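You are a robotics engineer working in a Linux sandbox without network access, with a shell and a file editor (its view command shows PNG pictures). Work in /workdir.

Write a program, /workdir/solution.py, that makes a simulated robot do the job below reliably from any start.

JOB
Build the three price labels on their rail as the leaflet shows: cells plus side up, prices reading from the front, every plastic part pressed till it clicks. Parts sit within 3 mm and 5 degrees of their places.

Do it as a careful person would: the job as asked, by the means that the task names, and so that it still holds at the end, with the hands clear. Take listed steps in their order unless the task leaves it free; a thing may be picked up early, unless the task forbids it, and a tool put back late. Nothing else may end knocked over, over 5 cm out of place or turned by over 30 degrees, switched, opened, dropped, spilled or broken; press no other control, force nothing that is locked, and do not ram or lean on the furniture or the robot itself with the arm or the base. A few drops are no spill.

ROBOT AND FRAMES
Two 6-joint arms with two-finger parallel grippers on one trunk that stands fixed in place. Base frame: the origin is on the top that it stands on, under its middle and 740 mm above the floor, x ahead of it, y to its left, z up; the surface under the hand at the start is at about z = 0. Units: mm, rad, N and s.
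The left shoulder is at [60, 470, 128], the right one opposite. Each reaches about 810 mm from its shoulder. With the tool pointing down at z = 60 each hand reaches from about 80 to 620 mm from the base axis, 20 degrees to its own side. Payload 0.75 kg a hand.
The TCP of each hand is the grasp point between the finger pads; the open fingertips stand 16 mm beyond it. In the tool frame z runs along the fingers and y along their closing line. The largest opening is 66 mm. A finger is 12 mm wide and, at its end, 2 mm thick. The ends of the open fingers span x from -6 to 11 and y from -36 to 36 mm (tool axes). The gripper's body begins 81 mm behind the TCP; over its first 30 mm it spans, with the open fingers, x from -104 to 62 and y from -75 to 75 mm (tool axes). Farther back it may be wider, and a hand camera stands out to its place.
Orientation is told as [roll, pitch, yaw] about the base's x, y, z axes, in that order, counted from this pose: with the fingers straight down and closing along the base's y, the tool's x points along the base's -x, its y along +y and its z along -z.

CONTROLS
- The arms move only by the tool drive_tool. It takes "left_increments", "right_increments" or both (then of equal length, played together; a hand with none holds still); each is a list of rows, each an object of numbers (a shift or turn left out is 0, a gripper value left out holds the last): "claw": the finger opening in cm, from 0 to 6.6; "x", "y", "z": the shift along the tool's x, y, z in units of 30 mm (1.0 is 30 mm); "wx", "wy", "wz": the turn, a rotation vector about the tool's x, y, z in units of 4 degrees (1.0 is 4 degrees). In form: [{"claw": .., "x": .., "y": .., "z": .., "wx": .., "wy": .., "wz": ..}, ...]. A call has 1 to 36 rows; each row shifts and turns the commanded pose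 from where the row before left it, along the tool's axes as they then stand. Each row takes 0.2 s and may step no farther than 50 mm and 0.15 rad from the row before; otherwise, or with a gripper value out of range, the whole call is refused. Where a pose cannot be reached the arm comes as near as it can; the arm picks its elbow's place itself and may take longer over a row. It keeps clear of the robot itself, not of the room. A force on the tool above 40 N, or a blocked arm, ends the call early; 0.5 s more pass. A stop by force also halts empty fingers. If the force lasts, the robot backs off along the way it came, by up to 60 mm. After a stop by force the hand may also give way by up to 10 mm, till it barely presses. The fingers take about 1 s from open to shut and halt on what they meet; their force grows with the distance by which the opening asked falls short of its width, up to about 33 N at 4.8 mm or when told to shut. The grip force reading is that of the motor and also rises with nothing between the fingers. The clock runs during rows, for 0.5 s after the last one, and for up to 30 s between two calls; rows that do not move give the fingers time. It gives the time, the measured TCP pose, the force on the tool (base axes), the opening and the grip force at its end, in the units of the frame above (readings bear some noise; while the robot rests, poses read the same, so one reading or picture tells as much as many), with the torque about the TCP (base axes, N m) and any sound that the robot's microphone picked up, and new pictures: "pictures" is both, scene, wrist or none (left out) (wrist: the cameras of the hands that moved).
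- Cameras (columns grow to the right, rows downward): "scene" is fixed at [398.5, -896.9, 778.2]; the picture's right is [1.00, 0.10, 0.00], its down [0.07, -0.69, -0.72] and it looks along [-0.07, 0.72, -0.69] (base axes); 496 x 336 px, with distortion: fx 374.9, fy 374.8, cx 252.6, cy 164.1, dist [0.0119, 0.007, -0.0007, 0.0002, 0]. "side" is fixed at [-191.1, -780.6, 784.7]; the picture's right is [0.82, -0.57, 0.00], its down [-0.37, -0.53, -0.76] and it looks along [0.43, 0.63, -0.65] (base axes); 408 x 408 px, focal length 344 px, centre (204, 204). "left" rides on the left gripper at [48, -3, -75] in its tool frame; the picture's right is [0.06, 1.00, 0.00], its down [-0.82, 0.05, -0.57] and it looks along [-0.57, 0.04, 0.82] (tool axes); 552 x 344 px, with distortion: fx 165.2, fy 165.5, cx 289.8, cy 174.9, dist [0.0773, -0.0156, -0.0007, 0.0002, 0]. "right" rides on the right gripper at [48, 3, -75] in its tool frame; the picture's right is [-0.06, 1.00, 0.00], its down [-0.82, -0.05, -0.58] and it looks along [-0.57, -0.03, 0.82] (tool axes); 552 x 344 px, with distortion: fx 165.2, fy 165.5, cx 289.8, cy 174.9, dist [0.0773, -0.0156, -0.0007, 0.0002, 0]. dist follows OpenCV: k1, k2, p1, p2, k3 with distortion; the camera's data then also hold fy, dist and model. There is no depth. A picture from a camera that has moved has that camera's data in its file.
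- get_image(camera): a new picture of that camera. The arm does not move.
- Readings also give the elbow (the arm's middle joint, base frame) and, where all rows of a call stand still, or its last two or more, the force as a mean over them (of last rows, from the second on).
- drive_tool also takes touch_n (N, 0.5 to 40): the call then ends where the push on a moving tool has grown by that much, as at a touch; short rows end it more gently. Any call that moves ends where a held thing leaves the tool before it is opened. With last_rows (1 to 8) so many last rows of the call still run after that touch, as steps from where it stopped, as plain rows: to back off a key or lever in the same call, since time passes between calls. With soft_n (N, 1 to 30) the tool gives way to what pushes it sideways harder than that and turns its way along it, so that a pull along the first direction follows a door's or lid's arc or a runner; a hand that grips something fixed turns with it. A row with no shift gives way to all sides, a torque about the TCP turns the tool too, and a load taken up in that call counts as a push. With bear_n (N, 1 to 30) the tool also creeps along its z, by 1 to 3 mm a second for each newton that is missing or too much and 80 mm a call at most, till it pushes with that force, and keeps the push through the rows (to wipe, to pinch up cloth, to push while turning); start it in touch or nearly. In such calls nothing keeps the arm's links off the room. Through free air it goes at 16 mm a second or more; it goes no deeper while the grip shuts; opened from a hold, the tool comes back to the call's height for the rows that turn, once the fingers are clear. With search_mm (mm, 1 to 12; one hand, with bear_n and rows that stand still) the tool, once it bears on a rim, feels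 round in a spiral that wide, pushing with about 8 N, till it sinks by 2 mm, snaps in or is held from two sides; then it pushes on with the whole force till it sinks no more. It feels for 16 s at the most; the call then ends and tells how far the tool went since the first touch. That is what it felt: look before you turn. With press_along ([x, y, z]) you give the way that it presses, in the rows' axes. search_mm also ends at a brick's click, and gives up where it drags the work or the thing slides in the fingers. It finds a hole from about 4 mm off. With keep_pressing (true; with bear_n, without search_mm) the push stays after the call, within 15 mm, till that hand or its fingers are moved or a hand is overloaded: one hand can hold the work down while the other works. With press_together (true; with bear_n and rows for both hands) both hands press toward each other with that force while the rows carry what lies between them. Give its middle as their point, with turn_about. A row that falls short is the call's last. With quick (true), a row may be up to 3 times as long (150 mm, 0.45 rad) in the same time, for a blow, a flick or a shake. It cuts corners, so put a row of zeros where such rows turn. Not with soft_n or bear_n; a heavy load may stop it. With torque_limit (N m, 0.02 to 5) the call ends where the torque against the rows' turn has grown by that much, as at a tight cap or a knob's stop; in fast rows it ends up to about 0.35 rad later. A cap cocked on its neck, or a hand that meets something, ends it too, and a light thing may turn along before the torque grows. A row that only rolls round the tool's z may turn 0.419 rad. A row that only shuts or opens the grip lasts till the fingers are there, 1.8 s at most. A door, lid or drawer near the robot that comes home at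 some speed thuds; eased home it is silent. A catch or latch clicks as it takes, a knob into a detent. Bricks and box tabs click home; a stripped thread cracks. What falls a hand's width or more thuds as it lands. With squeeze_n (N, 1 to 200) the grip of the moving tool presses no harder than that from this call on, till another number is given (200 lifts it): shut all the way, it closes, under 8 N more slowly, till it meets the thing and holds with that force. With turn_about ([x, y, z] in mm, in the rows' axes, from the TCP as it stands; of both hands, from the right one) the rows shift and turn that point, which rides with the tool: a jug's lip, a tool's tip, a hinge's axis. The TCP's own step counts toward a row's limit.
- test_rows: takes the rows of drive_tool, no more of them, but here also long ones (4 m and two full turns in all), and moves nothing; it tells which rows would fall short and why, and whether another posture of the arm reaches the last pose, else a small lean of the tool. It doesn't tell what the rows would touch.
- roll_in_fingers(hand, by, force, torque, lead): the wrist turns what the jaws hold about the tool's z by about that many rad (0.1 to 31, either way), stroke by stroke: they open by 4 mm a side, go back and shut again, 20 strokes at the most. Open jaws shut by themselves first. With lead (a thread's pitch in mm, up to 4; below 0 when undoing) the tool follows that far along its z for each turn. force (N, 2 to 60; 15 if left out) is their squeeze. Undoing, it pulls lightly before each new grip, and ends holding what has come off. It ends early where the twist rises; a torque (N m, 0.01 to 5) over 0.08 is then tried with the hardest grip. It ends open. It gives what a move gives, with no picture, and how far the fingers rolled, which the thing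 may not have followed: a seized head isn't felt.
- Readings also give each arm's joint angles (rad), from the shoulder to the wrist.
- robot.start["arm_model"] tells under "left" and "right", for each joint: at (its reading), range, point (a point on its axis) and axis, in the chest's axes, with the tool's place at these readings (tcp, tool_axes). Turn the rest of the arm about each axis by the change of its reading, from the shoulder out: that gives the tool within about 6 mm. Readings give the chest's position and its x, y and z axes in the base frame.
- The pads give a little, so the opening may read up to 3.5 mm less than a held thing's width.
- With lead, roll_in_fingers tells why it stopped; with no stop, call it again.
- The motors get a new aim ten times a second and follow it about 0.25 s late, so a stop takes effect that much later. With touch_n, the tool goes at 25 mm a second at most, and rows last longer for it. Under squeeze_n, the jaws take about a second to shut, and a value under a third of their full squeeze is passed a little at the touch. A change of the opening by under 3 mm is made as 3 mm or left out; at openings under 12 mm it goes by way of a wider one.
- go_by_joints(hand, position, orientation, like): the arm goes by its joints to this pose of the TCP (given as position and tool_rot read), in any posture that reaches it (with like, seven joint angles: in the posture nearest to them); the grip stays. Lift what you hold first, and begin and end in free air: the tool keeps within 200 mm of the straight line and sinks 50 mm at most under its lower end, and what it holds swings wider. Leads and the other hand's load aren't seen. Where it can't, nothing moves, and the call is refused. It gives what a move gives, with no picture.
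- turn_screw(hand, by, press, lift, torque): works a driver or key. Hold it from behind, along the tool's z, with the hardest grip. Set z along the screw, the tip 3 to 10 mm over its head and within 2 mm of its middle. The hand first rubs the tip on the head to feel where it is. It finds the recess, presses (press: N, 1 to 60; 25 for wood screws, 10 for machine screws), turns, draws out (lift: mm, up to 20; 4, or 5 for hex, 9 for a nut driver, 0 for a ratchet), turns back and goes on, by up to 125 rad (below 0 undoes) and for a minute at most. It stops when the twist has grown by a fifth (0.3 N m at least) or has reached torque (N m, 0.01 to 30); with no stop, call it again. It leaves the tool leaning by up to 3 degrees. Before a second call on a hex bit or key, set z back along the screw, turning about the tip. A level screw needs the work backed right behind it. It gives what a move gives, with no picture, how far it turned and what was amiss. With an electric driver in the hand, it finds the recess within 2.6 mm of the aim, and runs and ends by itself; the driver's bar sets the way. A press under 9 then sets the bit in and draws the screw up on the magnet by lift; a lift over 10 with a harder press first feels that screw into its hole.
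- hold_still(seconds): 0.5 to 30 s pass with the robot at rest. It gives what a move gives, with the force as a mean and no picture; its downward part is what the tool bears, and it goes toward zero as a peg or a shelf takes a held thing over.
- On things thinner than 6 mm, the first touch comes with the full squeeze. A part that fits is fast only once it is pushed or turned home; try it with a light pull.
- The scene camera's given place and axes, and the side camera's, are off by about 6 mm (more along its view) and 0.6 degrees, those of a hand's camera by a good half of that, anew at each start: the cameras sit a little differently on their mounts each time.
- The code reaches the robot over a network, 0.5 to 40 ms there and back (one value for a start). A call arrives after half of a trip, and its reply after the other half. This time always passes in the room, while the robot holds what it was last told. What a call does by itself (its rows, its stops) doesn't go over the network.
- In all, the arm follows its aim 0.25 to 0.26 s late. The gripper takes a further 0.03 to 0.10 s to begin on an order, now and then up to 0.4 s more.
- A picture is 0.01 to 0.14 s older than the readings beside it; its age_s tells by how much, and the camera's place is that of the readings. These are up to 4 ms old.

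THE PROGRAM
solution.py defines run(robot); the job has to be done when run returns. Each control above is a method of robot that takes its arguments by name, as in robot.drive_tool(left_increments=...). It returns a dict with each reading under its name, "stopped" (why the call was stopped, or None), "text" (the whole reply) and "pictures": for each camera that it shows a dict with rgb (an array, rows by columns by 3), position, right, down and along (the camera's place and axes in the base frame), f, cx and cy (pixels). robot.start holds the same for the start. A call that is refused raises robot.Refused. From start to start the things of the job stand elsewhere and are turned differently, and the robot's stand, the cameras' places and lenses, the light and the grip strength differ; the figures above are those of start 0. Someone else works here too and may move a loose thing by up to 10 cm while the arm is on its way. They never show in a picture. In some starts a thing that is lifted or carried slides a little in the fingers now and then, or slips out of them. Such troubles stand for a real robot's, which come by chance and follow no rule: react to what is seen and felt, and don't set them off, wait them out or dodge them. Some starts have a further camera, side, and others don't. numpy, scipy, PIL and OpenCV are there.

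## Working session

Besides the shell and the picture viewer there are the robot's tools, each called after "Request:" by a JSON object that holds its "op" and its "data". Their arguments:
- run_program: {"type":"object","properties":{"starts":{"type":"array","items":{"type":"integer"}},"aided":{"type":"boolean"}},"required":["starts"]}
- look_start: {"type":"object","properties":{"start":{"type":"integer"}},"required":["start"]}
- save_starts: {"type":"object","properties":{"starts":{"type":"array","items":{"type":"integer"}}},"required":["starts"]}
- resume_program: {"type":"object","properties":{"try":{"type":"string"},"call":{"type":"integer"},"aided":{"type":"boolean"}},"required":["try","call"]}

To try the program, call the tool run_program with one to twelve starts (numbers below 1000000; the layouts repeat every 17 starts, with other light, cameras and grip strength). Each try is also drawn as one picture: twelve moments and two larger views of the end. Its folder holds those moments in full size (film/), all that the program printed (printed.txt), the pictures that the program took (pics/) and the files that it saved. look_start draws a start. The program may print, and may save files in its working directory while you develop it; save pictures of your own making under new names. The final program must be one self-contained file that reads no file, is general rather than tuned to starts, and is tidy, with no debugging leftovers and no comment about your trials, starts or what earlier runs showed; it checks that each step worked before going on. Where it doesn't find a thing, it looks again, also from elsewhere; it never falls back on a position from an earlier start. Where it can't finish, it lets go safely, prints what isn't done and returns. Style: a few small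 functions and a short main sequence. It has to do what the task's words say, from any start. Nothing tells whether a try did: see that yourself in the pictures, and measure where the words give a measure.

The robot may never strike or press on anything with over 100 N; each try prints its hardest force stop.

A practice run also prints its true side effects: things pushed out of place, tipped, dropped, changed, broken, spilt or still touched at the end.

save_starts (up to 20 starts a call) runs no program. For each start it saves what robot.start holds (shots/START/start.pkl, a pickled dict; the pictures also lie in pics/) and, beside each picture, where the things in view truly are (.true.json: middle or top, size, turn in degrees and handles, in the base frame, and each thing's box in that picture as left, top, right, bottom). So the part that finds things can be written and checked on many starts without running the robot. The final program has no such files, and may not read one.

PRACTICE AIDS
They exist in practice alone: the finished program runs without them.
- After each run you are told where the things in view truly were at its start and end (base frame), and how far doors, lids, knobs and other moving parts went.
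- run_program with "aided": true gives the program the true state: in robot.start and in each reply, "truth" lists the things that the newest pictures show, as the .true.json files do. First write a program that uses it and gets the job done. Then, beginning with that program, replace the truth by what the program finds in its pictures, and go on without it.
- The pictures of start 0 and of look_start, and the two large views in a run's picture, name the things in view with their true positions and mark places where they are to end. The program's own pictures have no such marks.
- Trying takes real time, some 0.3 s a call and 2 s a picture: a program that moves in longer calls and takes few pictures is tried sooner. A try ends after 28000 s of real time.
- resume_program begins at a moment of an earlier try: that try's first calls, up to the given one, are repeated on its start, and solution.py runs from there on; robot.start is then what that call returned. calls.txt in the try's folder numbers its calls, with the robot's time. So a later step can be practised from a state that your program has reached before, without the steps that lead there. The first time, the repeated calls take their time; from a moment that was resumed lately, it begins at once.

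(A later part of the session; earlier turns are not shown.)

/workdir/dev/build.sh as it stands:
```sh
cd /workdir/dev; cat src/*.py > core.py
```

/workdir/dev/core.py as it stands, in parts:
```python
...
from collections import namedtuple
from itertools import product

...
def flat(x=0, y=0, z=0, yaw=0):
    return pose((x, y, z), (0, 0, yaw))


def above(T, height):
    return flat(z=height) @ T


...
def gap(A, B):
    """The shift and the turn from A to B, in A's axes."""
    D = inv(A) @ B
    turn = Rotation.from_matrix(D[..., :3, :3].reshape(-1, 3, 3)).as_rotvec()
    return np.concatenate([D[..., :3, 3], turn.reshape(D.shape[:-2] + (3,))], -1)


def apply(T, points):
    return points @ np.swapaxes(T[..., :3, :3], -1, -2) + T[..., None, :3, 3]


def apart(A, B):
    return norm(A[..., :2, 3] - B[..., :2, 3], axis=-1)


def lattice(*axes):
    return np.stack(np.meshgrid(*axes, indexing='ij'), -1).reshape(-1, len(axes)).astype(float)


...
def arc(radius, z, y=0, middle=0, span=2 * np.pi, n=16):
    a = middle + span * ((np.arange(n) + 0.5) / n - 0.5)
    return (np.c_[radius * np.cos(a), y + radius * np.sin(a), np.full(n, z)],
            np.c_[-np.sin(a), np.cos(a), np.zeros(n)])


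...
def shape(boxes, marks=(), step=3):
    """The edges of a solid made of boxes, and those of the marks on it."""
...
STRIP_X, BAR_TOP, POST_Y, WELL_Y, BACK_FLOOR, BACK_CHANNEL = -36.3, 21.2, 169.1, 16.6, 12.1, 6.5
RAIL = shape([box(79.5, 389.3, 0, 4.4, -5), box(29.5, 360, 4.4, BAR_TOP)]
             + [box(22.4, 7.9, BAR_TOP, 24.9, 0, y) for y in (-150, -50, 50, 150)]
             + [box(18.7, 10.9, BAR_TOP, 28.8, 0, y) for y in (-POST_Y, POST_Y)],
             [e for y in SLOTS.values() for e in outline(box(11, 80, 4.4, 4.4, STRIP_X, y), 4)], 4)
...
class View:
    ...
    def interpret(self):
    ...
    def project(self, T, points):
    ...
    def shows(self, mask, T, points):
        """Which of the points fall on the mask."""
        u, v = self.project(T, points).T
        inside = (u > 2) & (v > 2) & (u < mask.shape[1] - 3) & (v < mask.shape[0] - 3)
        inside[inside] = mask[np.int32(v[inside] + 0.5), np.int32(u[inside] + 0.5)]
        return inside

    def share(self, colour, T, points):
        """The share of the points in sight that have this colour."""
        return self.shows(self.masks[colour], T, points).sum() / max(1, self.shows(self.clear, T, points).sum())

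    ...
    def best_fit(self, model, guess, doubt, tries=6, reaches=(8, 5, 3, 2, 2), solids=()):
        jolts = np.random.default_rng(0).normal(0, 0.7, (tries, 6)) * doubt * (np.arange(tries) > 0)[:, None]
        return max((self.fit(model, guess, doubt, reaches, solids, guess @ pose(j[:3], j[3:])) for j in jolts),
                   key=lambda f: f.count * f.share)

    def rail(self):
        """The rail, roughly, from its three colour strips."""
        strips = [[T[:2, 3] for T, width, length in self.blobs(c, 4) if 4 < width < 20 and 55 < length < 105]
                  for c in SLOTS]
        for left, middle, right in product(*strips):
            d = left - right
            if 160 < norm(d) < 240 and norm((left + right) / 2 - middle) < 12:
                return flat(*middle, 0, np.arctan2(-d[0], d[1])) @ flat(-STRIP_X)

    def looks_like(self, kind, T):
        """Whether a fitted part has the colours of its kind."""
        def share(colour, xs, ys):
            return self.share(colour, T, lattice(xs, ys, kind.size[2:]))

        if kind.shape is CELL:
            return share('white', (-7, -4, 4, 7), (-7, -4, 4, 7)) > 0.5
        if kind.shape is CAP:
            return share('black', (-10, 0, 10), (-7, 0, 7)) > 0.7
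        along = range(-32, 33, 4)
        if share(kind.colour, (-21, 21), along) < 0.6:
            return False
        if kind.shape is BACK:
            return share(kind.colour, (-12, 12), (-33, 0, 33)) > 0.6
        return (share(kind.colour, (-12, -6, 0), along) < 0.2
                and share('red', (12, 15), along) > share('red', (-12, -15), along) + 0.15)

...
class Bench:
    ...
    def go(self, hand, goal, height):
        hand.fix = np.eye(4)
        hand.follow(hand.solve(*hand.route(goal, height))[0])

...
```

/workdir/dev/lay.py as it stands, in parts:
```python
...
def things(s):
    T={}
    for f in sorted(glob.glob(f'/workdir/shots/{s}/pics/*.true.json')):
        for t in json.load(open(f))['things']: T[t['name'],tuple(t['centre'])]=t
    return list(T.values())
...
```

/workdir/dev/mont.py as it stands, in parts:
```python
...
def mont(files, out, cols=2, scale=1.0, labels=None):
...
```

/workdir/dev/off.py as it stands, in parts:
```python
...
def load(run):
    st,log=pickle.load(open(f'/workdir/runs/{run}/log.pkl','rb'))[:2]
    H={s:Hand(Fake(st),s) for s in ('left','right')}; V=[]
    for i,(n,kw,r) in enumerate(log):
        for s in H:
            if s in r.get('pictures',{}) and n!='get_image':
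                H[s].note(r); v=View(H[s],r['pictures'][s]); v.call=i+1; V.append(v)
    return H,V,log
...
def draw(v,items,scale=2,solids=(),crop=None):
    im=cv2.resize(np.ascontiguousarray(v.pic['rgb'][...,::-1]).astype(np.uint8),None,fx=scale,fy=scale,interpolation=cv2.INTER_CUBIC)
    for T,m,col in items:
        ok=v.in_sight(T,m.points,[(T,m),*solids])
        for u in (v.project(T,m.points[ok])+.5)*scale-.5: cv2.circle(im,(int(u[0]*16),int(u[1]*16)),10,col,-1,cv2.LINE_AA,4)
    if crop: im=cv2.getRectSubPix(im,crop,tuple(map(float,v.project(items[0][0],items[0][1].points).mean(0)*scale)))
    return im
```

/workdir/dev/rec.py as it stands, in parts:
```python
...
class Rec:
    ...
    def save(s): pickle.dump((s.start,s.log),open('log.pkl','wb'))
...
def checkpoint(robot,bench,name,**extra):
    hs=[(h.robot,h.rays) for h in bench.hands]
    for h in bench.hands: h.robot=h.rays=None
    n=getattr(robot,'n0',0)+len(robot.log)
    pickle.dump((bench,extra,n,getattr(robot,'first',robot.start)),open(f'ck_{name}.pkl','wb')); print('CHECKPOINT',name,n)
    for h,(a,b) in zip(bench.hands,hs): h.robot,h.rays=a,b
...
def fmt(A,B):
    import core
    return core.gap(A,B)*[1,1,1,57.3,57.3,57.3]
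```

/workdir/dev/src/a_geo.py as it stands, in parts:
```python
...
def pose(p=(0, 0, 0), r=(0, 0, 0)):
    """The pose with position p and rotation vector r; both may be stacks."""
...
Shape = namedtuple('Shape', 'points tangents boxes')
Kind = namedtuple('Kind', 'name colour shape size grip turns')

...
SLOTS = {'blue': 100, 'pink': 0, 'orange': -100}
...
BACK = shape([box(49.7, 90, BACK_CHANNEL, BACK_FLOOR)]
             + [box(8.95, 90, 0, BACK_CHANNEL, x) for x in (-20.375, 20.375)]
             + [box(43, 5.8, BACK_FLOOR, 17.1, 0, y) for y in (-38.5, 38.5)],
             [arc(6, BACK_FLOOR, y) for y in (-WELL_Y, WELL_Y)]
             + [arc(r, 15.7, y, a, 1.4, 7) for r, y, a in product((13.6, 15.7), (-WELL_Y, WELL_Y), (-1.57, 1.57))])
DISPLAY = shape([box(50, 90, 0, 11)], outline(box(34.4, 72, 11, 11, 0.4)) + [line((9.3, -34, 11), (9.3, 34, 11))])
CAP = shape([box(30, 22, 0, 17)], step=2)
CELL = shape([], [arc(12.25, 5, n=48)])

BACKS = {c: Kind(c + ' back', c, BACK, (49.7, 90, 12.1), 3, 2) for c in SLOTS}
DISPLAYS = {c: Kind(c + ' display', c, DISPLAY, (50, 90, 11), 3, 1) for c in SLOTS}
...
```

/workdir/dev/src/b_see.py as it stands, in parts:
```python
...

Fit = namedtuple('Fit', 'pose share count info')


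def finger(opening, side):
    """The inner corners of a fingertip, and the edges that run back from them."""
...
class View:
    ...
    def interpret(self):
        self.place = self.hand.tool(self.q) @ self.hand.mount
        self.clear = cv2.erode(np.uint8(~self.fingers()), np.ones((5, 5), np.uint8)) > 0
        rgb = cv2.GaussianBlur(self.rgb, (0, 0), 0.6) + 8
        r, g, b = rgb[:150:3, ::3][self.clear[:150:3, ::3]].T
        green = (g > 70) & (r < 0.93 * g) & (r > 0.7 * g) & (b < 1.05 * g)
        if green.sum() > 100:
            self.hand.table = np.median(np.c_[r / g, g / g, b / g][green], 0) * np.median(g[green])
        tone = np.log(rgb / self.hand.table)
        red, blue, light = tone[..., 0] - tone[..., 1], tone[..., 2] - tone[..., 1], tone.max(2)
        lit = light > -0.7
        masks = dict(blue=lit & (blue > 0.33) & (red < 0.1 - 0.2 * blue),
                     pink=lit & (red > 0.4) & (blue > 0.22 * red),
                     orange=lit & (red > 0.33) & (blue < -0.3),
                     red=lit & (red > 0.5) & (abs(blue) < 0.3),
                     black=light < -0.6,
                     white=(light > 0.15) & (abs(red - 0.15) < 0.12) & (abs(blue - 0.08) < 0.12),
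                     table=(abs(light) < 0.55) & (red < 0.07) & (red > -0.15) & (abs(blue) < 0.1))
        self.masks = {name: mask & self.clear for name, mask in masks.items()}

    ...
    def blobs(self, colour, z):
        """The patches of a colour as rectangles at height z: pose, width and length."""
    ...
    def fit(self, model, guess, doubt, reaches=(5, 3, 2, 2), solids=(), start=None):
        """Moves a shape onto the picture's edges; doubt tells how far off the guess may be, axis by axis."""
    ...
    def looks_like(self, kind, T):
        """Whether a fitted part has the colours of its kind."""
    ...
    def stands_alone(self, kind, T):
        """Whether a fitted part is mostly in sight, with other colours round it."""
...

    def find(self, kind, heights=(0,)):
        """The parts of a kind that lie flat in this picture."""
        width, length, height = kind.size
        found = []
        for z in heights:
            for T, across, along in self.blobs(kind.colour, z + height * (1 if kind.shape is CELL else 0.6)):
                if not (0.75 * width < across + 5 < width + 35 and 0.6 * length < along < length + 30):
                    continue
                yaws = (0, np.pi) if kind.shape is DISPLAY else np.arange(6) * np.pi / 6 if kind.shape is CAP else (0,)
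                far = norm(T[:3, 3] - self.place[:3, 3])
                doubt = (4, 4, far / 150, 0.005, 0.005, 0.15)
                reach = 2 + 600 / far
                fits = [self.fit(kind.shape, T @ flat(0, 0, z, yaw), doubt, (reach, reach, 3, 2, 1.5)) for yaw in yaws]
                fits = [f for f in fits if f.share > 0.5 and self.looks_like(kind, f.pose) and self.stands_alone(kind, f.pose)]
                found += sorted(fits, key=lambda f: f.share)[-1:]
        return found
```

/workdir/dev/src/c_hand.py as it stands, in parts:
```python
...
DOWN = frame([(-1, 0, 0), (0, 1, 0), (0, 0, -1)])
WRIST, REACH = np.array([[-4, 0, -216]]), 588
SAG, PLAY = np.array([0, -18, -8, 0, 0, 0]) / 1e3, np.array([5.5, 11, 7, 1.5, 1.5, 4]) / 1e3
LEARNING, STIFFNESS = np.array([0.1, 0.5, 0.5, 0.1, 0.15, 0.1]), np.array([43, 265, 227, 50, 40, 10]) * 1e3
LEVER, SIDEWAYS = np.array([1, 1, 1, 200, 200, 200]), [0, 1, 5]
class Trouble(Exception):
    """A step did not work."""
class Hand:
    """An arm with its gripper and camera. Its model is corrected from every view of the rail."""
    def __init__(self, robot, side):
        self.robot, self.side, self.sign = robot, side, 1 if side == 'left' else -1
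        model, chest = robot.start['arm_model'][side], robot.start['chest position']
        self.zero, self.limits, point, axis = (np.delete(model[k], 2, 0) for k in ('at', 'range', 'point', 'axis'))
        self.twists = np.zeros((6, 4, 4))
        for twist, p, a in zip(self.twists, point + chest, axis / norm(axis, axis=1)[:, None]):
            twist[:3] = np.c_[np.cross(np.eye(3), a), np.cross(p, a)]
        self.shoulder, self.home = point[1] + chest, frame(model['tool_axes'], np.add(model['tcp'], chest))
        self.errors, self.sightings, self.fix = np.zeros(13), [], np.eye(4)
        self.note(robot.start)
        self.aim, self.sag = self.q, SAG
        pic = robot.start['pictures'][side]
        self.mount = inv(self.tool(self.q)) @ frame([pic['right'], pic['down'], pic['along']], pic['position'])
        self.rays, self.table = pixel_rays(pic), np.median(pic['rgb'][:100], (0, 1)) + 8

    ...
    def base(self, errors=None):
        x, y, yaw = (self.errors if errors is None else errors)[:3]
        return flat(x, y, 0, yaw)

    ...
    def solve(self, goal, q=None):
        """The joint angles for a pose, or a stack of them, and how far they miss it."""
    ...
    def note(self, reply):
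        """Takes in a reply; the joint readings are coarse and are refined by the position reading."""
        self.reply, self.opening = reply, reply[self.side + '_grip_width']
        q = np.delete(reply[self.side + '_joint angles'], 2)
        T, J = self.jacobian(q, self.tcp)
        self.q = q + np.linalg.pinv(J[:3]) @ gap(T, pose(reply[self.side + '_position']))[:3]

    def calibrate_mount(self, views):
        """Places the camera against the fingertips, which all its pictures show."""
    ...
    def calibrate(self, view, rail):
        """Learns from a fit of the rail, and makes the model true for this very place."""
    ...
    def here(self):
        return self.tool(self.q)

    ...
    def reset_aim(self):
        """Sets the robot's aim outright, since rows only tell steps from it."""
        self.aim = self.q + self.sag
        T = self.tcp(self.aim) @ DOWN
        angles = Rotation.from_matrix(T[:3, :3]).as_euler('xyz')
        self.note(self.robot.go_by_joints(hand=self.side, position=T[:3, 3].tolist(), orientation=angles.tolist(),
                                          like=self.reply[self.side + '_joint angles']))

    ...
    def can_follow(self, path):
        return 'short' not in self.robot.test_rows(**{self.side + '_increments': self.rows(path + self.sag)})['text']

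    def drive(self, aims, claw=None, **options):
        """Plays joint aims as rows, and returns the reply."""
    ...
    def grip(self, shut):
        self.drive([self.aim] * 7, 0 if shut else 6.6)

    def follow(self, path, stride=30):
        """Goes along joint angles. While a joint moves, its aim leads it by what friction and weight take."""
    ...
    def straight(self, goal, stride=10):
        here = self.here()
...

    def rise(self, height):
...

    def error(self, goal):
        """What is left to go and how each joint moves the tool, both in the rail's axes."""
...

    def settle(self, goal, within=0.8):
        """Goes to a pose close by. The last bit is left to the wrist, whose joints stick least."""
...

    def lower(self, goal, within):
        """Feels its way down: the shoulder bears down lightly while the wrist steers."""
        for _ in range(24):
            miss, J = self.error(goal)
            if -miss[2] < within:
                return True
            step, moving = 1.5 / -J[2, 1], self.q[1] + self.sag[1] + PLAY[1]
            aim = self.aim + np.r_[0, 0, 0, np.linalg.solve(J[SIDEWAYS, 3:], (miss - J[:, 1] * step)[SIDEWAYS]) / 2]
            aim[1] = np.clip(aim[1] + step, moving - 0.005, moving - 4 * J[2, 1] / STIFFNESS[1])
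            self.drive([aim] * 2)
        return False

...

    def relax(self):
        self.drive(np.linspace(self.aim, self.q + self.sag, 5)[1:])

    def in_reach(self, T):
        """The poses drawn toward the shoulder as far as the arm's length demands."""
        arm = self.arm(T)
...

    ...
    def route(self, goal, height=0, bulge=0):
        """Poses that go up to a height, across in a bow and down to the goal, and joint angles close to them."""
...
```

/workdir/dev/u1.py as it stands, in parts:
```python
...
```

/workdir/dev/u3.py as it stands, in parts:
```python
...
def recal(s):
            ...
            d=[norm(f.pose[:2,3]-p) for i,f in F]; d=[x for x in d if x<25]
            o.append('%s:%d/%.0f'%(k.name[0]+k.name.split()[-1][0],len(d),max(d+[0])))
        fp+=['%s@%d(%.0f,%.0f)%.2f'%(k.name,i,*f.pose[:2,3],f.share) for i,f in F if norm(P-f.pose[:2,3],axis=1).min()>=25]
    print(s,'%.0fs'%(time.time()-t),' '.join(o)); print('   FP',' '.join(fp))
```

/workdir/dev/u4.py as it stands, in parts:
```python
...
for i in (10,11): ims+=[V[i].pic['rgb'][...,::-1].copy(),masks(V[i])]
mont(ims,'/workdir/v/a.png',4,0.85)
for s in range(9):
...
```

```bash
cd /workdir/dev; cat > u8.py <<'EOF'
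from u3 import *
RP={0:(330,-110),1:(330,-60),2:(280,-160),3:(280,-60),4:(330,40),5:(280,40),6:(330,40),7:(330,-110),8:(330,-160)}
KN={k.name:k for k in KINDS}
def true_parts(s):
    o=[]
    for t in things(s):
        n=t['name']; k='cell' if 'coin' in n else 'end cap' if 'end cap' in n else n.split()[0]+' '+n.split()[-1]
        if k in KN: o.append((KN[k],flat(t['centre'][0]-RP[s][0],t['centre'][1]-RP[s][1],t['foot_top_z'][0],np.radians(t['yaw']+(0 if k=='end cap' else 90))+(np.pi/2 if k=='end cap' else 0))))
    return o
if __name__=='__main__':
  D={}; store={}
  for s in range(9):
    B,V=recal(s); store[s]=(B,V)
    for i,v in enumerate(V):
        v.interpret(); tone=np.log((cv2.GaussianBlur(v.rgb,(0,0),.6)+8)/v.hand.table)
        for k,T in true_parts(s):
            if v.shows(v.clear,T,k.shape.points).mean()<.95 or norm(T[:3,3]-v.place[:3,3])>480: continue
            f=v.best_fit(k.shape,T,(3,3,1,.005,.005,.03),4,(3,2,2))
            P=lattice((-21,21),range(-32,33,4),k.size[2:]) if k.size[1]>80 else lattice((-8,-5,5,8),(-5,5),k.size[2:])
            u=np.int32(v.project(f.pose,P)+.5); t=tone[u[:,1],u[:,0]]
            D.setdefault(k.name,[]).append((s,i,*np.median(np.c_[t[:,0]-t[:,1],t[:,2]-t[:,1],t.max(1)],0),f.share))
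  pickle.dump(store,open('/workdir/v/store.pkl','wb'))
  for k,d in D.items():
    d=np.array(d); print(k,len(d))
    for j,n in ((2,'red'),(3,'blue'),(4,'light'),(5,'share')): print('  ',n,np.percentile(d[:,j],(0,5,25,50,75,95,100)))
  d=np.array(D['pink display']); print(d[np.argsort(d[:,2])][:10])
EOF
python u8.py
```

```text
end cap 73
   red [0.08 0.09 0.11 0.13 0.14 0.15 0.15]
   blue [0.07 0.08 0.09 0.1  0.11 0.12 0.13]
   light [-1.23 -1.   -0.86 -0.74 -0.57 -0.35 -0.12]
   share [0.62 0.77 0.85 0.93 1.   1.   1.  ]
orange back 20
   red [0.29 0.31 0.43 0.5  0.57 0.6  0.61]
   blue [-0.68 -0.65 -0.6  -0.53 -0.45 -0.3  -0.24]
   light [0.25 0.34 0.44 0.51 0.56 0.65 0.68]
   share [0.72 0.76 0.83 0.86 0.87 0.9  0.92]
cell 253
   red [0.11 0.12 0.14 0.15 0.17 0.22 0.24]
   blue [0.01 0.02 0.04 0.06 0.09 0.1  0.13]
   light [0.22 0.32 0.4  0.47 0.54 0.61 0.76]
   share [0.81 1.   1.   1.   1.   1.   1.  ]
blue back 28
   red [-0.36 -0.35 -0.34 -0.31 -0.26 -0.12 -0.09]
   blue [0.37 0.41 0.52 0.57 0.61 0.63 0.64]
   light [0.03 0.12 0.25 0.33 0.36 0.4  0.43]
   share [0.77 0.8  0.86 0.88 0.9  0.93 0.93]
pink back 31
   red [0.27 0.43 0.52 0.56 0.6  0.67 0.7 ]
   blue [0.2  0.22 0.24 0.25 0.26 0.27 0.28]
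   light [0.24 0.32 0.44 0.48 0.53 0.62 0.66]
   share [0.65 0.72 0.83 0.84 0.88 0.93 0.95]
orange display 29
   red [0.29 0.37 0.4  0.48 0.57 0.62 0.63]
   blue [-0.74 -0.63 -0.5  -0.42 -0.34 -0.27 -0.21]
   light [0.22 0.28 0.39 0.45 0.5  0.62 0.66]
   share [0.79 0.81 0.88 0.92 0.96 1.   1.  ]
blue display 32
   red [-0.34 -0.3  -0.24 -0.18 -0.11 -0.05  0.14]
   blue [0.32 0.34 0.49 0.52 0.58 0.61 0.65]
   light [-0.34 -0.02  0.13  0.23  0.32  0.39  0.41]
   share [0.69 0.77 0.88 0.92 0.99 1.   1.  ]
pink display 21
   red [0.19 0.33 0.42 0.54 0.62 0.63 0.64]
   blue [0.05 0.17 0.2  0.23 0.25 0.26 0.27]
   light [0.32 0.34 0.42 0.51 0.55 0.6  0.61]
   share [0.78 0.8  0.86 0.93 0.99 1.   1.  ]
[[ 3.   11.    0.19  0.05  0.34  0.8 ]
 [ 5.   10.    0.33  0.2   0.42  0.92]
 [ 6.   10.    0.37  0.19  0.32  1.  ]
 [ 5.   11.    0.37  0.21  0.4   0.82]
 [ 6.    9.    0.39  0.2   0.43  0.91]
 [ 8.   10.    0.42  0.17  0.55  0.99]
 [ 6.   11.    0.46  0.19  0.36  0.97]
 [ 4.    9.    0.52  0.23  0.57  0.84]
 [ 2.   10.    0.53  0.22  0.44  1.  ]
 [ 2.    9.    0.53  0.24  0.51  0.98]]
```

```bash
cd /workdir
python - <<'EOF'
p='/workdir/dev/src/b_see.py'; s=open(p).read()
a=s.index("        red, blue, light = "); b=s.index("        self.masks = ")
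s=s[:a]+'''        tint = tone[..., 0] - tone[..., 1] + 1j * (tone[..., 2] - tone[..., 1])
        light, vivid, hue = tone.max(2), abs(tint - GREY), np.angle(tint - GREY, deg=True)
        masks = {name: (light > -0.7) & (vivid > least) & (low < hue) & (hue < high)
                 for name, (least, low, high) in HUES.items()}
        masks.update(black=(light < -0.7) | (light < -0.1) & (vivid < 0.075), white=(light > 0.12) & (vivid < 0.13),
                     table=(abs(light) < 0.7) & (abs(tint + 0.02) < 0.1))
'''+s[b:]
s=s.replace('''Fit = namedtuple('Fit', 'pose share count info')
''','''Fit = namedtuple('Fit', 'pose share count info')
GREY = 0.14 + 0.08j
HUES = {'blue': (0.25, 90, 155), 'pink': (0.15, 10, 60), 'red': (0.2, -30, 10), 'orange': (0.25, -85, -35)}
''')
a=s.index("    def find(self")
s=s[:a]+'''    def find(self, kind, heights=(0,), tilt=0.005):
        """The parts of a kind that lie in this picture, at one of these heights."""
        width, length, height = kind.size
        for blob in zip(*[self.blobs(kind.colour, z + height * 0.7) for z in heights]):
            fits = []
            for z, (T, across, along) in zip(heights, blob):
                if 0.75 * width < across + 5 < width + 35 and 0.6 * length < along < length + 30:
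                    far = norm(T[:3, 3] - self.place[:3, 3])
                    doubt, reach = (4, 4, 2, tilt, tilt, 0.15), 2 + 600 / far
                    T = flat(*T[:2, 3]) if kind.shape is CELL else T
                    fits += [self.fit(kind.shape, T @ flat(0, 0, z, yaw), doubt, (reach, reach, 3, 2, 1.5))
                             for yaw in kind.yaws]
            fits = [f for f in fits if f.share > 0.55 and self.looks_like(kind, f.pose) and self.stands_alone(kind, f.pose)]
            yield from sorted(fits, key=lambda f: f.share)[-1:]
'''
open(p,'w').write(s)
p='/workdir/dev/src/a_geo.py'; s=open(p).read()
a=s.index("BACKS = {")
s=s[:a]+'''BACKS = {c: Kind(c + ' back', c, BACK, (49.7, 90, 12.1), 3, [0], [0, np.pi]) for c in SLOTS}
DISPLAYS = {c: Kind(c + ' display', c, DISPLAY, (50, 90, 11), 3, [0, np.pi], [0]) for c in SLOTS}
END_CAP = Kind('end cap', 'black', CAP, (30, 22, 17), 6, np.arange(6) * np.pi / 6, [0, np.pi])
COIN_CELL = Kind('cell', 'white', CELL, (24.5, 24.5, 5), 0, [0], [0])
KINDS = [*BACKS.values(), *DISPLAYS.values(), END_CAP, COIN_CELL]
'''
s=s.replace("'name colour shape size grip turns'","'name colour shape size grip yaws turns'")
open(p,'w').write(s)
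EOF
sh dev/build.sh; cd dev; cat > u9.py <<'EOF'
from u8 import *
store=pickle.load(open('/workdir/v/store.pkl','rb'))
for s,(B,V) in store.items():
    o=[]; fp=[]; t=time.time(); tp=true_parts(s)
    for v in V: v.interpret()
    for k in KINDS:
        F=[(i,f) for i,v in enumerate(V) for f in v.find(k,(16,) if k is COIN_CELL else (0,))]
        P=np.array([T[:2,3] for kk,T in tp if kk is k])
        for p in P:
            d=[norm(f.pose[:2,3]-p) for i,f in F]; d=[x for x in d if x<25]
            o.append('%s:%d/%.0f'%(k.name[0]+k.name.split()[-1][0],len(d),max(d+[0])))
        fp+=['%s@%d(%.0f,%.0f)%.2f'%(k.name,i,*f.pose[:2,3],f.share) for i,f in F if norm(P-f.pose[:2,3],axis=1).min()>=25]
    print(s,'%.0fs'%(time.time()-t),' '.join(o)); print('   FP',' '.join(fp))
EOF
python u9.py
```

```text
0 5s bb:3/1 pb:8/2 ob:4/1 bd:4/3 pd:5/1 od:7/3 ec:4/3 ec:7/3 cc:6/3 cc:5/3 cc:8/3 cc:7/3 cc:8/3 cc:7/3
   FP end cap@1(-73,157)0.68 cell@4(183,-333)0.90 cell@7(103,-67)0.83 cell@8(-26,-261)0.62 cell@10(-51,-803)0.79 cell@10(-49,-740)0.71 cell@12(682,-253)0.83
1 4s bb:8/8 pb:4/5 ob:4/5 bd:7/2 pd:5/5 od:8/4 ec:8/5 ec:8/3 cc:6/5 cc:6/4 cc:5/5 cc:5/3 cc:5/2 cc:6/3
   FP end cap@1(-110,881)0.58 cell@1(352,730)0.73 cell@4(13,-585)0.65 cell@8(-52,-743)0.62 cell@9(199,-261)0.62 cell@9(-53,-807)0.67 cell@10(-49,-742)0.62 cell@11(-263,-195)0.65 cell@12(679,-34)0.81 cell@13(635,-27)0.73
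2 5s bb:5/2 pb:4/2 ob:3/2 bd:6/2 pd:4/2 od:5/12 ec:8/6 ec:8/5 cc:3/2 cc:3/2 cc:3/2 cc:5/2 cc:6/1 cc:4/2
   FP cell@7(2,-190)0.56 cell@9(586,4)0.77 cell@12(640,-298)0.82
3 4s bb:5/4 pb:7/5 ob:3/3 bd:8/6 pd:1/1 od:7/9 ec:8/11 ec:4/7 cc:5/2 cc:5/3 cc:5/5 cc:6/4 cc:5/5 cc:5/4
   FP cell@3(-3,167)0.69 cell@9(-59,-803)0.58
4 4s bb:4/1 pb:3/2 ob:6/4 bd:9/9 pd:5/3 od:5/2 ec:5/4 ec:6/10 cc:8/5 cc:6/6 cc:6/7 cc:5/8 cc:6/9 cc:7/2
   FP cell@4(668,-231)1.00 cell@11(-3,-168)0.69
5 4s bb:3/3 pb:5/7 ob:1/2 bd:1/3 pd:3/2 od:7/4 ec:5/3 ec:6/12 cc:4/2 cc:3/2 cc:3/1 cc:3/1 cc:3/2 cc:5/3
   FP end cap@3(-35,-161)0.73 cell@12(638,-96)0.85 cell@13(580,-83)0.76 cell@15(3,189)0.60
6 4s bb:5/2 pb:4/4 ob:4/2 bd:4/4 pd:6/5 od:7/3 ec:3/2 ec:2/1 cc:9/4 cc:6/1 cc:6/1 cc:9/4 cc:8/5 cc:8/5
   FP cell@0(463,486)0.57 cell@0(225,715)0.63 cell@1(789,212)0.55 cell@4(257,-821)0.72 cell@12(665,-211)0.84 cell@12(-96,-432)0.66
7 5s bb:3/2 pb:5/2 ob:3/2 bd:1/2 pd:7/3 od:1/1 ec:2/3 ec:5/6 cc:3/1 cc:4/2 cc:5/3 cc:5/3 cc:6/2 cc:8/3
   FP end cap@0(17,200)0.61 cell@3(-3,139)0.56 cell@5(405,-415)1.00 cell@9(-52,-806)0.69 cell@10(-47,-807)0.71 cell@10(-49,-742)0.62 cell@12(463,-113)0.92 cell@12(-2,-167)0.62 cell@13(409,-105)0.94
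8 5s bb:6/6 pb:6/6 ob:4/6 bd:3/1 pd:3/1 od:5/4 ec:10/6 ec:4/4 cc:6/7 cc:6/1 cc:9/2 cc:10/2 cc:7/2 cc:6/1
   FP cell@1(351,732)0.67 cell@4(76,-36)0.78 cell@12(92,-16)0.88 cell@13(609,-212)1.00 cell@13(114,-325)0.67 cell@15(239,660)0.84
```

```bash
cd /workdir/dev; cat > u10.py <<'EOF'
from u8 import *
store=pickle.load(open('/workdir/v/store.pkl','rb'))
A=[];Bd=[];ims=[]
def bright(v,T,P): return cv2.remap(v.rgb.mean(2),np.float32(v.project(T,P))[None],None,cv2.INTER_LINEAR)[0]
for s,(B,V) in store.items():
    tp=true_parts(s); k=COIN_CELL
    P=np.array([T[:2,3] for kk,T in tp if kk is k])
    for i,v in enumerate(V):
        v.interpret()
        for f in v.find(k,(16,)):
            rim=bright(v,f.pose,arc(9.5,5)[0]); c=bright(v,f.pose,arc(1,5,n=4)[0]).mean(); sp=abs(np.fft.rfft(bright(v,f.pose,arc(4.5,5,n=24)[0])))/12/np.median(rim)
            row=(norm(f.pose[:3,3]-v.place[:3,3]),c/np.median(rim),sp[2],sp[4],f.share,rim.min()/np.median(rim))
            ok=norm(P-f.pose[:2,3],axis=1).min()<25
            (A if ok else Bd).append(row)
            if ok and i%8==7 and row[0]<230 and len(ims)<40: ims.append(cv2.resize(cv2.getRectSubPix(v.pic['rgb'][...,::-1].copy(),(36,36),tuple(map(float,v.project(f.pose,np.array([[0,0,5.]]))[0]))),None,fx=4,fy=4,interpolation=cv2.INTER_CUBIC))
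A=np.array(A);Bd=np.array(Bd)
for lo,hi in ((0,200),(200,300),(300,400),(400,900)):
    a=A[(A[:,0]>lo)&(A[:,0]<=hi)]; print(lo,len(a)); print(np.percentile(a[:,1:],(0,10,50,90,100),axis=0).T)
print(Bd[Bd[:,1]<.95]); print(len(Bd))
mont(ims,'/workdir/v/a.png',10,1)
EOF
python u10.py
```

```text
0 22
[[0.41 0.43 0.52 0.61 0.65]
 [0.   0.   0.01 0.01 0.01]
 [0.07 0.11 0.17 0.22 0.23]
 [1.   1.   1.   1.   1.  ]
 [0.96 0.98 0.99 1.   1.  ]]
200 29
[[0.45 0.5  0.61 0.7  0.76]
 [0.   0.   0.01 0.03 0.03]
 [0.02 0.04 0.09 0.14 0.16]
 [0.98 1.   1.   1.   1.  ]
 [0.96 0.98 0.99 1.   1.  ]]
300 134
[[0.44 0.54 0.67 0.81 0.93]
 [0.   0.   0.01 0.02 0.03]
 [0.   0.01 0.05 0.1  0.17]
 [0.98 1.   1.   1.   1.  ]
 [0.94 0.97 0.99 1.   1.  ]]
400 124
[[0.59 0.65 0.74 0.84 0.98]
 [0.   0.   0.01 0.02 0.03]
 [0.   0.01 0.02 0.06 0.07]
 [0.96 1.   1.   1.   1.  ]
 [0.93 0.96 0.98 0.99 1.  ]]
[[731.29   0.93   0.05   0.01   0.9    0.78]
 [318.55   0.77   0.05   0.04   0.83   0.67]
 [329.14   0.91   0.08   0.04   0.62   0.6 ]
 [436.4    0.78   0.05   0.     0.62   0.85]
 [656.05   0.95   0.02   0.     0.76   0.87]
 [400.52   0.92   0.04   0.02   0.66   0.76]
 [662.81   0.87   0.03   0.01   0.92   0.7 ]
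 [362.19   0.87   0.02   0.04   0.62   0.51]
 [547.67   0.8    0.07   0.01   0.94   0.68]
 [479.25   0.6    0.03   0.06   0.67   0.9 ]]
45
```

View /workdir/v/a.png

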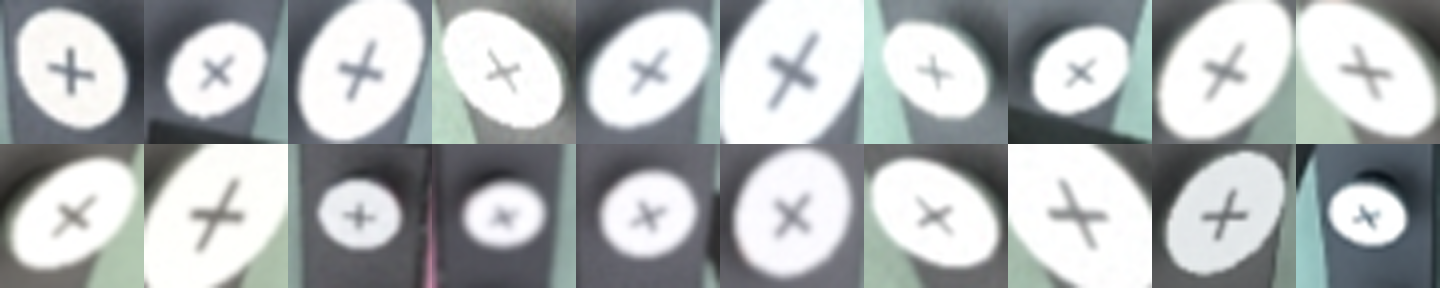

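```bash
cd /workdir; python - <<'EOF'
p='/workdir/dev/src/b_see.py'; s=open(p).read()
s=s.replace('''            return share('white', (-7, -4, 4, 7), (-7, -4, 4, 7)) > 0.5
''','''            return self.shows_plus(T)
''')
s=s.replace('''    def looks_like(self''','''    def shows_plus(self, T):
        """Whether a cell's face is even, but for a dark mark with four like arms."""
        middle, arms, rim = (ndimage.map_coordinates(self.rgb.mean(2), self.project(T, arc(r, 5)[0]).T[::-1], order=1)
                             for r in (1, 4.5, 9))
        return max(middle.mean(), 0.3 * abs(np.fft.fft(arms)[2]) / 0.11) < 0.9 * np.median(rim) < rim.min()

    def looks_like(self''').replace("max(middle.mean(), 0.3 * abs(np.fft.fft(arms)[2]) / 0.11) < 0.9 * np.median(rim) < rim.min()","middle.mean() < 0.9 * np.median(rim) < rim.min() and abs(np.fft.fft(arms)[2]) < 0.35 * np.median(rim)")
open(p,'w').write(s)
p='/workdir/dev/src/c_hand.py'; s=open(p).read()
a=s.index("    def lower(self"); b=s.index("    def relax(self")
s=s[:a]+'''    def lower(self, goal, within, patience):
        """Feels its way down: the shoulder bears lightly while the wrist steers. Returns the height left."""
        for _ in range(30):
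            miss, J = self.error(goal)
            if -miss[2] < within or patience == 0:
                break
            step, moving = 1.5 / -J[2, 1], self.q[1] + self.sag[1] + PLAY[1]
            bearing = moving - 3 * J[2, 1] / STIFFNESS[1]
            aim = self.aim + np.r_[0, 0, 0, np.linalg.solve(J[SIDEWAYS, 3:], (miss - J[:, 1] * step)[SIDEWAYS]) / 2]
            aim[1] = np.clip(aim[1] + step, moving - 0.005, bearing)
            patience -= aim[1] == bearing
            self.drive([aim] * 2)
        return -self.error(goal)[0][2]

    def press(self):
        """Presses straight down, ever harder, till there is a click."""
        start, give = self.aim, -self.error(self.here())[1][2] / STIFFNESS
        for force in range(3, 36, 3):
            if self.clicked or norm(self.reply[self.side + '_force']) > 34:
                break
            self.drive([start + give * force] * 3)
        return self.clicked

'''+s[b:]
s=s.replace('''        self.reply, self.opening = reply, reply[self.side + '_grip_width']
''','''        self.reply, self.opening = reply, reply[self.side + '_grip_width']
        self.clicked |= any(sound in reply.get('heard', '') for sound in ('snap', 'click'))
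''')
s=s.replace('''np.zeros(13), [], np.eye(4)
''','''np.zeros(13), [], np.eye(4)
        self.clicked, self.load, self.hold = False, None, None
''')
open(p,'w').write(s)
EOF
cat > dev/src/d_bench.py <<'EOF'


# ---------------------------------------------------------------- the table

SURVEY = np.array([(330, 450, 250, 0, -0.25, 0), (300, 450, 250, 0, 0.1, 0), (220, 450, 250, 0, 0.35, 0),
                   (150, 260, 200, 0, 0.1, 0), (190, 170, 250, -0.2, 0.25, 0), (260, 120, 250, -0.3, 0, 0),
                   (360, 140, 250, -0.2, -0.3, 0)])
ROOM, VOXEL = (np.arange(-480, 481, 12), np.arange(-900, 901, 12), np.arange(0, 270, 22)), np.array([12, 12, 22])
BODY = np.vstack([lattice((-108, -25, 58), (-75, 0, 75), [-97]), lattice([0], (-55, 55), [-45]),
                  lattice((-45, 45), (-33, 33), [5])])
FOOTPRINT = lattice(range(-40, 41, 16), range(-50, 51, 20), [0])
LEANS = np.arange(-3, 4) * 0.15
WORLD = np.eye(4)


def grasp(kind, turn, lean):
    """The tool in a part's frame: closing across it, turned about the upright, leaning along it."""
    return flat(0, 0, kind.grip + 5 * abs(np.sin(lean)), np.pi / 2 + turn) @ DOWN @ pose(r=(0, lean, 0))


def sample(grid, points):
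    return ndimage.map_coordinates(grid, np.moveaxis((points - lattice(*[r[:1] for r in ROOM])) / VOXEL, -1, 0),
                                   order=1, mode='nearest')


class Bench:
    """What is known of the table: where parts lie, what is built, and where there is free room."""

    def __init__(self, robot):
        self.hands = [Hand(robot, side) for side in ('left', 'right')]
        self.leads, self.built, self.surveys = {kind.name: [] for kind in KINDS}, [], 0
        self.free = np.zeros([len(r) for r in ROOM], bool)
        self.seen, self.clutter, self.active = self.free.copy(), self.free * 0.0, None

    # ---- looking

    def align(self, view):
        """Corrects the arm's model by the rail, if the picture shows it well."""
        hand, fits = view.hand, []
        solids = self.built + ([(hand.here() @ inv(hand.hold), hand.load.shape)] if hand.load else [])
        if hand.sightings:
            fits.append(view.best_fit(RAIL, WORLD, (2, 2, 2, 0.008, 0.008, 0.008), 3, solids=solids))
        if not (fits and fits[0].share > 0.8):
            fits += [view.best_fit(RAIL, T, (8, 8, 12, 0.05, 0.05, 0.02), 10, (12, 8, 5, 3, 2, 2), solids)
                     for T in view.rails()]
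        rail = max(fits, key=lambda fit: fit.count, default=None)
        view.railfit = rail
        if rail and rail.count > 150 and rail.share > 0.62:
            hand.calibrate(view, rail)
            return True
        return False

    def look(self, hand):
        view = hand.look()
        view.aligned = self.align(view)
        return view

    def map_room(self, views):
        """Room is free where the table was seen through it; clutter is what stands up from the rest."""
        for view in views:
            self.free |= view.shows(view.masks['table'], WORLD, lattice(*ROOM)).reshape(self.free.shape)
            self.seen |= view.shows(view.clear, WORLD, lattice(*ROOM)).reshape(self.free.shape)
        solid = self.seen & ~self.free
        solid[np.ix_(abs(ROOM[0] + 5) < 60, abs(ROOM[1]) < 210)] = False
        for i in range(1, solid.shape[2]):
            solid[..., i] = ndimage.binary_dilation(solid[..., i - 1]) & ~self.free[..., i]
        solid[..., :2] = solid[..., 2:3]
        self.clutter = ndimage.gaussian_filter(solid * 1.0, (1.2, 1.2, 0.5))

    def loose(self, view, kind, heights, tilt=0.005):
        """The parts in a picture that are not yet built in."""
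        return [fit for fit in view.find(kind, heights, tilt)
                if not any(solid is kind.shape and apart(T, fit.pose) < 15 for T, solid in self.built)]

    def gather(self, views):
        """Notes the parts that were seen well, or several times."""
        for kind in KINDS:
            fits = [fit for view in views for fit in self.loose(view, kind, [16 * (kind is COIN_CELL)])]
            self.leads[kind.name] = leads = []
            for fit in sorted(fits, key=lambda fit: -fit.count * fit.share ** 3):
                support = sum(other.share - 0.5 for other in fits if apart(fit.pose, other.pose) < 20)
                if support > 0.27 and all(apart(fit.pose, T) > 25 for T in leads):
                    leads.append(fit.pose)

    def scan(self, hand):
        """Pictures of one side of the table, each time from other places."""
        views, rng = [], np.random.default_rng(self.surveys)
        for place in SURVEY:
            if self.surveys:
                place = place + rng.uniform(-1, 1, 6) * (40, 60, 20, 0.1, 0.1, 0.9) - (0, 0, 40, 0, 0, 0)
            place = place * (1, hand.sign, 1, hand.sign, 1, 1)
            with suppress(Trouble):
                self.travel(hand, hand.base() @ pose(place[:3], place[3:]) @ DOWN, 240)
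                views.append(hand.look())
        if not hand.sightings and hand.calibrate_mount(views):
            for view in views:
                view.interpret()
                self.align(view)
                hand.fix = WORLD
            for y, yaw in ((80, 0), (120, -1.5)) if hand.sightings else ():
                self.travel(hand, hand.in_reach(flat(-20, hand.sign * y, 100, hand.sign * yaw) @ DOWN), 100)
                views.append(self.look(hand))
        return views

    def survey(self):
        views = [view for hand in self.hands for view in self.scan(hand)]
        self.surveys += 1
        if not all(hand.sightings for hand in self.hands):
            raise Trouble('the rail was not found')
        for view in views:
            view.hand.fix = WORLD
            view.interpret()
        self.map_room(views)
        self.gather(views)
        self.views = views

    # ---- planning

    def danger(self, T):
        return sample(self.clutter, apply(T, BODY)).sum(-1)

    def strain(self, hand, T):
        """The cost of tool poses: the arm stretched, the wrist rolled far, the hand near something."""
        arm = hand.arm(T)
        reach = norm(arm + (0, 0, 15), axis=-1)
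        square = (arm[..., 0] * T[..., 1, 1] - arm[..., 1] * T[..., 0, 1]) / norm(arm[..., :2], axis=-1)
        return (np.interp(reach, (150, 230, 560, REACH, REACH + 1), (3, 0, 0, 1, 100))
                + np.interp(square, (-0.97, -0.9, 1), (100, 0.6, 0)) + self.danger(T))

    def way(self, hand, goal, least=0):
        """The joint angles along the safest, lowest route that the arm can follow."""
        routes = [(height / 25 + abs(bulge) / 50, *hand.route(goal, max(least, height), bulge))
                  for height in (60, 120, 200) for bulge in (0, -60, -130, 60)]
        for _, poses, q in sorted(routes, key=lambda route: route[0] + self.danger(route[1]).sum())[:6]:
            path, miss = hand.solve(poses, q)
            if miss.max() < 2 and hand.can_follow(path):
                return path

    def spots(self):
        """Free places on the table where a part can be set down."""
        x, y, yaw = lattice(range(-260, 200, 20), range(-300, 301, 25), np.arange(12) * np.pi / 6).T
        places = pose(np.c_[x, y, 0 * x], np.outer(yaw, (0, 0, 1)))
        return places[sample(self.free * 1.0, apply(places, FOOTPRINT)).min(-1) > 0.9]

    def plan(self, kind, T, seat):
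        """The hand and hold for a part, and its seat, or else a spot from which the seat can be reached."""
        turns = np.arange(4) * np.pi / 2 if kind is END_CAP else (0, np.pi)
        grips = list(product(self.hands, turns, LEANS))
        seats = [seat @ flat(yaw=turn) for turn in kind.turns]
        places = np.array([T, *seats, *self.spots()])
        cost = np.array([self.strain(hand, places @ grasp(kind, turn, lean)) + 8 * lean ** 2 + abs(lean)
                         for hand, turn, lean in grips])
        ends = np.s_[1:1 + len(seats)]
        cost[[abs(np.sin(turn)) > 0.5 for _, turn, _ in grips], ends] = 100
        onward = (cost + cost[:, ends].min(1, keepdims=True)).min(0) + 5 + apart(places, T) / 400
        onward[0], onward[ends] = 100, 0
        total = cost[:, :1] + cost + onward
        for _ in range(40):
            i, j = np.unravel_index(total.argmin(), total.shape)
            hand, hold = grips[i][0], grasp(kind, *grips[i][1:])
            if total[i, j] >= 100:
                break
            if self.way(hand, T @ hold) is None:
                total[i] = 100
            elif self.way(hand, places[j] @ hold) is None:
                total[i, apart(places, places[j]) < 30] = 100
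            else:
                print('  plan', kind.name, hand.side, np.round(grips[i][1:], 2), 'seat' if j <= len(seats) else places[j][:2, 3], round(total[i, j], 1))
                return hand, hold, places[j]
        raise Trouble('it is out of reach')

    # ---- moving

    def travel(self, hand, goal, least=0):
        if self.active is not hand:
            self.park()
        self.active, hand.fix = hand, WORLD
        hand.reset_aim()
        path = self.way(hand, goal, least)
        if path is None:
            raise Trouble('there is no clear way')
        hand.follow(path)

    def park(self):
        if self.active:
            self.travel(self.active, self.active.base() @ flat(250, self.active.sign * 470, 250) @ DOWN, 240)
EOF
cat > dev/src/e_job.py <<'EOF'


# ---------------------------------------------------------------- the job

def nearest_turn(kind, T, like):
    """Of the poses that a part shows alike, the one most like the given one."""
    if kind is COIN_CELL:
        return flat(*T[:3, 3])
    return min((T @ flat(yaw=turn) for turn in kind.turns), key=lambda U: abs(gap(like, U)[5]))


def sight(bench, hand, kind, lead):
    """Looks for a part where it was last seen, and notes what lies there now."""
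    view = bench.look(hand)
    found = [nearest_turn(kind, fit.pose, lead) for fit in bench.loose(view, kind, (0, 15, 28), 0.03)
             if apart(fit.pose, lead) < 160]
    bench.leads[kind.name] = found + [T for T in bench.leads[kind.name]
                                      if all(apart(T, U) > 22 for U in (lead, *found))]
    trace('sight', view, kind, found, lead)
    for T in found:
        if apart(T, lead) < 20 and abs(gap(lead, T)[5]) < 0.2:
            return T
    raise Trouble('it is not as it was last seen')


def check_hold(bench, hand):
    """Sees how the part sits in the fingers now."""
    view = bench.look(hand)
    doubt = abs(inv(hand.hold[:3, :3].T) @ np.array([(3, 0.4, 2), (0.01, 0.05, 0.01)]).T).T.ravel()
    fit = view.best_fit(hand.load.shape, hand.here() @ inv(hand.hold), doubt, 4, (6, 4, 3, 2, 1.5))
    trace('hold', view, hand.load, [fit.pose], hand.here() @ inv(hand.hold), fit)
    if hand.opening < 15 or fit.share < 0.45:
        raise Trouble('it is not held well')
    hand.hold = inv(fit.pose) @ hand.here()


def take(bench, kind, seat):
    """Picks up a part. Returns the hand, and the place that the part is to go to."""
    if not bench.leads[kind.name]:
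        bench.survey()
    if not bench.leads[kind.name]:
        raise Trouble('it was not found')
    lead = max(bench.leads[kind.name], key=lambda T: T[1, 3])
    hand, hold, goal = bench.plan(kind, lead, seat)
    bench.travel(hand, hand.in_reach(above(lead @ hold, 60)))
    T = sight(bench, hand, kind, lead)
    hand.straight(hand.in_reach(above(T @ hold, 24)))
    T = sight(bench, hand, kind, T)
    hand.settle(above(T @ hold, max(0, 1 - (T @ hold)[2, 3]) * (kind is COIN_CELL)))
    hand.grip(True)
    hand.load, hand.hold = kind, inv(T) @ hand.here()
    hand.hold = pose(-hand.hold[:3, 1] * (hand.hold[:3, 1] @ hand.hold[:3, 3])) @ hand.hold
    hand.rise(40)
    check_hold(bench, hand)
    bench.leads[kind.name] = [U for U in bench.leads[kind.name] if apart(T, U) > 22]
    return hand, goal


def let_go(hand):
    hand.relax()
    hand.grip(False)
    hand.load = None
    hand.rise(45)


def set_down(bench, hand, spot):
    """Puts the held part on the table."""
    bench.travel(hand, hand.in_reach(above(spot @ hand.hold, 30)))
    check_hold(bench, hand)
    hand.settle(above(spot @ hand.hold, 9), 2)
    hand.lower(spot @ hand.hold, -6, 3)
    bench.leads[hand.load.name].append(spot)
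    let_go(hand)


def insert(bench, hand, seat):
    """Feels the held part into its seat, presses it home unless it is a cell, and lets go."""
    bench.travel(hand, hand.in_reach(above(seat @ hand.hold, 28)))
    for _ in range(4):
        check_hold(bench, hand)
        hand.settle(above(seat @ hand.hold, 12))
        check_hold(bench, hand)
        hand.settle(above(seat @ hand.hold, 10), 0.6)
        hand.clicked = False
        if hand.load is COIN_CELL:
            left = hand.lower(seat @ hand.hold, 0.3, 4); home = left < 2.3
        else:
            left = hand.lower(seat @ hand.hold, 2.8, 8); home = left < 4.5 and hand.press()
        print('  lowered', round(left, 1), home, fmt(seat, hand.here() @ inv(hand.hold)), hand.reply[hand.side + '_force'])
        if home:
            return let_go(hand)
        hand.relax()
        hand.rise(25)
    raise Trouble('it does not go in')


def check_seat(bench, hand, kind, seat):
    """Sees that the part sits in its place, and returns how."""
    bench.built.append((seat, kind.shape))
    view = bench.look(hand)
    bench.built.pop()
    fit = view.fit(kind.shape, seat, (1.5, 1.5, 1.5, 0.02, 0.02, 0.02))
    trace('seat', view, kind, [fit.pose], seat, fit)
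    return fit.pose


def install(bench, kind, seat):
    for _ in range(4):
        try:
            hand, goal = take(bench, kind, seat)
            if apart(goal, seat) > 1:
                set_down(bench, hand, goal)
                continue
            insert(bench, hand, goal)
            check_seat(bench, hand, kind, goal)
            bench.built.append((seat, kind.shape))
            return True
        except Trouble as why:
            print(f'{kind.name}: {why}')
            if bench.active.load:
                raise
    return False


def steps():
    backs = {colour: flat(0, y, BAR_TOP - BACK_CHANNEL) for colour, y in SLOTS.items()}
    return ([(BACKS[colour], T) for colour, T in backs.items()]
            + [(COIN_CELL, T @ flat(0, y, BACK_FLOOR)) for T in backs.values() for y in (WELL_Y, -WELL_Y)]
            + [(DISPLAYS[colour], above(T, BACK_FLOOR)) for colour, T in backs.items()]
            + [(END_CAP, flat(0, y, BAR_TOP)) for y in (POST_Y, -POST_Y)])


def main(robot, first=0, last=14, bench=None):
    if bench is None:
        bench = Bench(robot)
        for bench.active in bench.hands:
            bench.park()
        bench.survey()
        checkpoint(robot, bench, 'survey')
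    for i, (kind, seat) in list(enumerate(steps()))[first:last]:
        print('STEP', i, kind.name)
        install(bench, kind, seat)
        bench.views = None
        checkpoint(robot, bench, 's%d' % (i + 1))
    bench.park()
EOF
python - <<'EOF'
p='/workdir/dev/src/b_see.py'; s=open(p).read()
s=s.replace("def rail(self):","def rails(self):").replace("return flat(*middle, 0, np.arctan2","yield flat(*middle, 0, np.arctan2")
open(p,'w').write(s)
p='/workdir/dev/src/a_geo.py'; s=open(p).read()
s=s.replace("from itertools","from contextlib import suppress\nfrom itertools")
open(p,'w').write(s)
EOF
cat >> dev/rec.py <<'EOF'
NT=[0]
def trace(tag,v,kind,found,ref,fit=None):
    import core,off,cv2
    h=v.hand; n=h.robot.n0+len(h.robot.log); r=getattr(v,'railfit',None)
    rs=' rail %s %.2f/%d'%(fmt(np.eye(4),r.pose),r.share,r.count) if getattr(v,'aligned',0) else ' norail'+(' %.2f/%d'%(r.share,r.count) if r else '')
    near=sorted(found,key=lambda T:core.apart(T,ref))[:1]
    print('  #%d'%n,tag,h.side[0],len(found),*[fmt(ref,T) for T in near],'%.2f/%d'%(fit.share,fit.count) if fit else '','w%.1f'%h.opening,rs)
    items=[(T,kind.shape,(0,255,0)) for T in found]+([(np.eye(4),core.RAIL,(0,0,255))] if getattr(v,'aligned',0) else [])
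    cv2.imwrite('t%04d_%s.jpg'%(n,tag),off.draw(v,items,2,[(T,kind.shape) for T in found]))
    pickle.dump((tag,kind.name,found,ref,v.place,v.opening,v.pic,h.side,h.mount,h.table,h.hold),open('t%04d.pkl'%n,'wb'))
EOF
cat dev/build.sh; cat > dev/build.sh <<'EOF'
cd /workdir/dev; cat src/a_geo.py src/b_see.py src/c_hand.py src/d_bench.py src/e_job.py > core.py; echo "from rec import trace, fmt, checkpoint" >> core.py
EOF
sh dev/build.sh; cat > solution.py <<'EOF'
import sys
sys.path.insert(0,'/workdir/dev')
from core import *
from rec import *
def run(robot):
    R=Rec(robot)
    try: main(R,0,14)
    finally: R.save()
EOF
python -c "import solution"
```

```text
cd /workdir/dev; cat src/*.py > core.py
```

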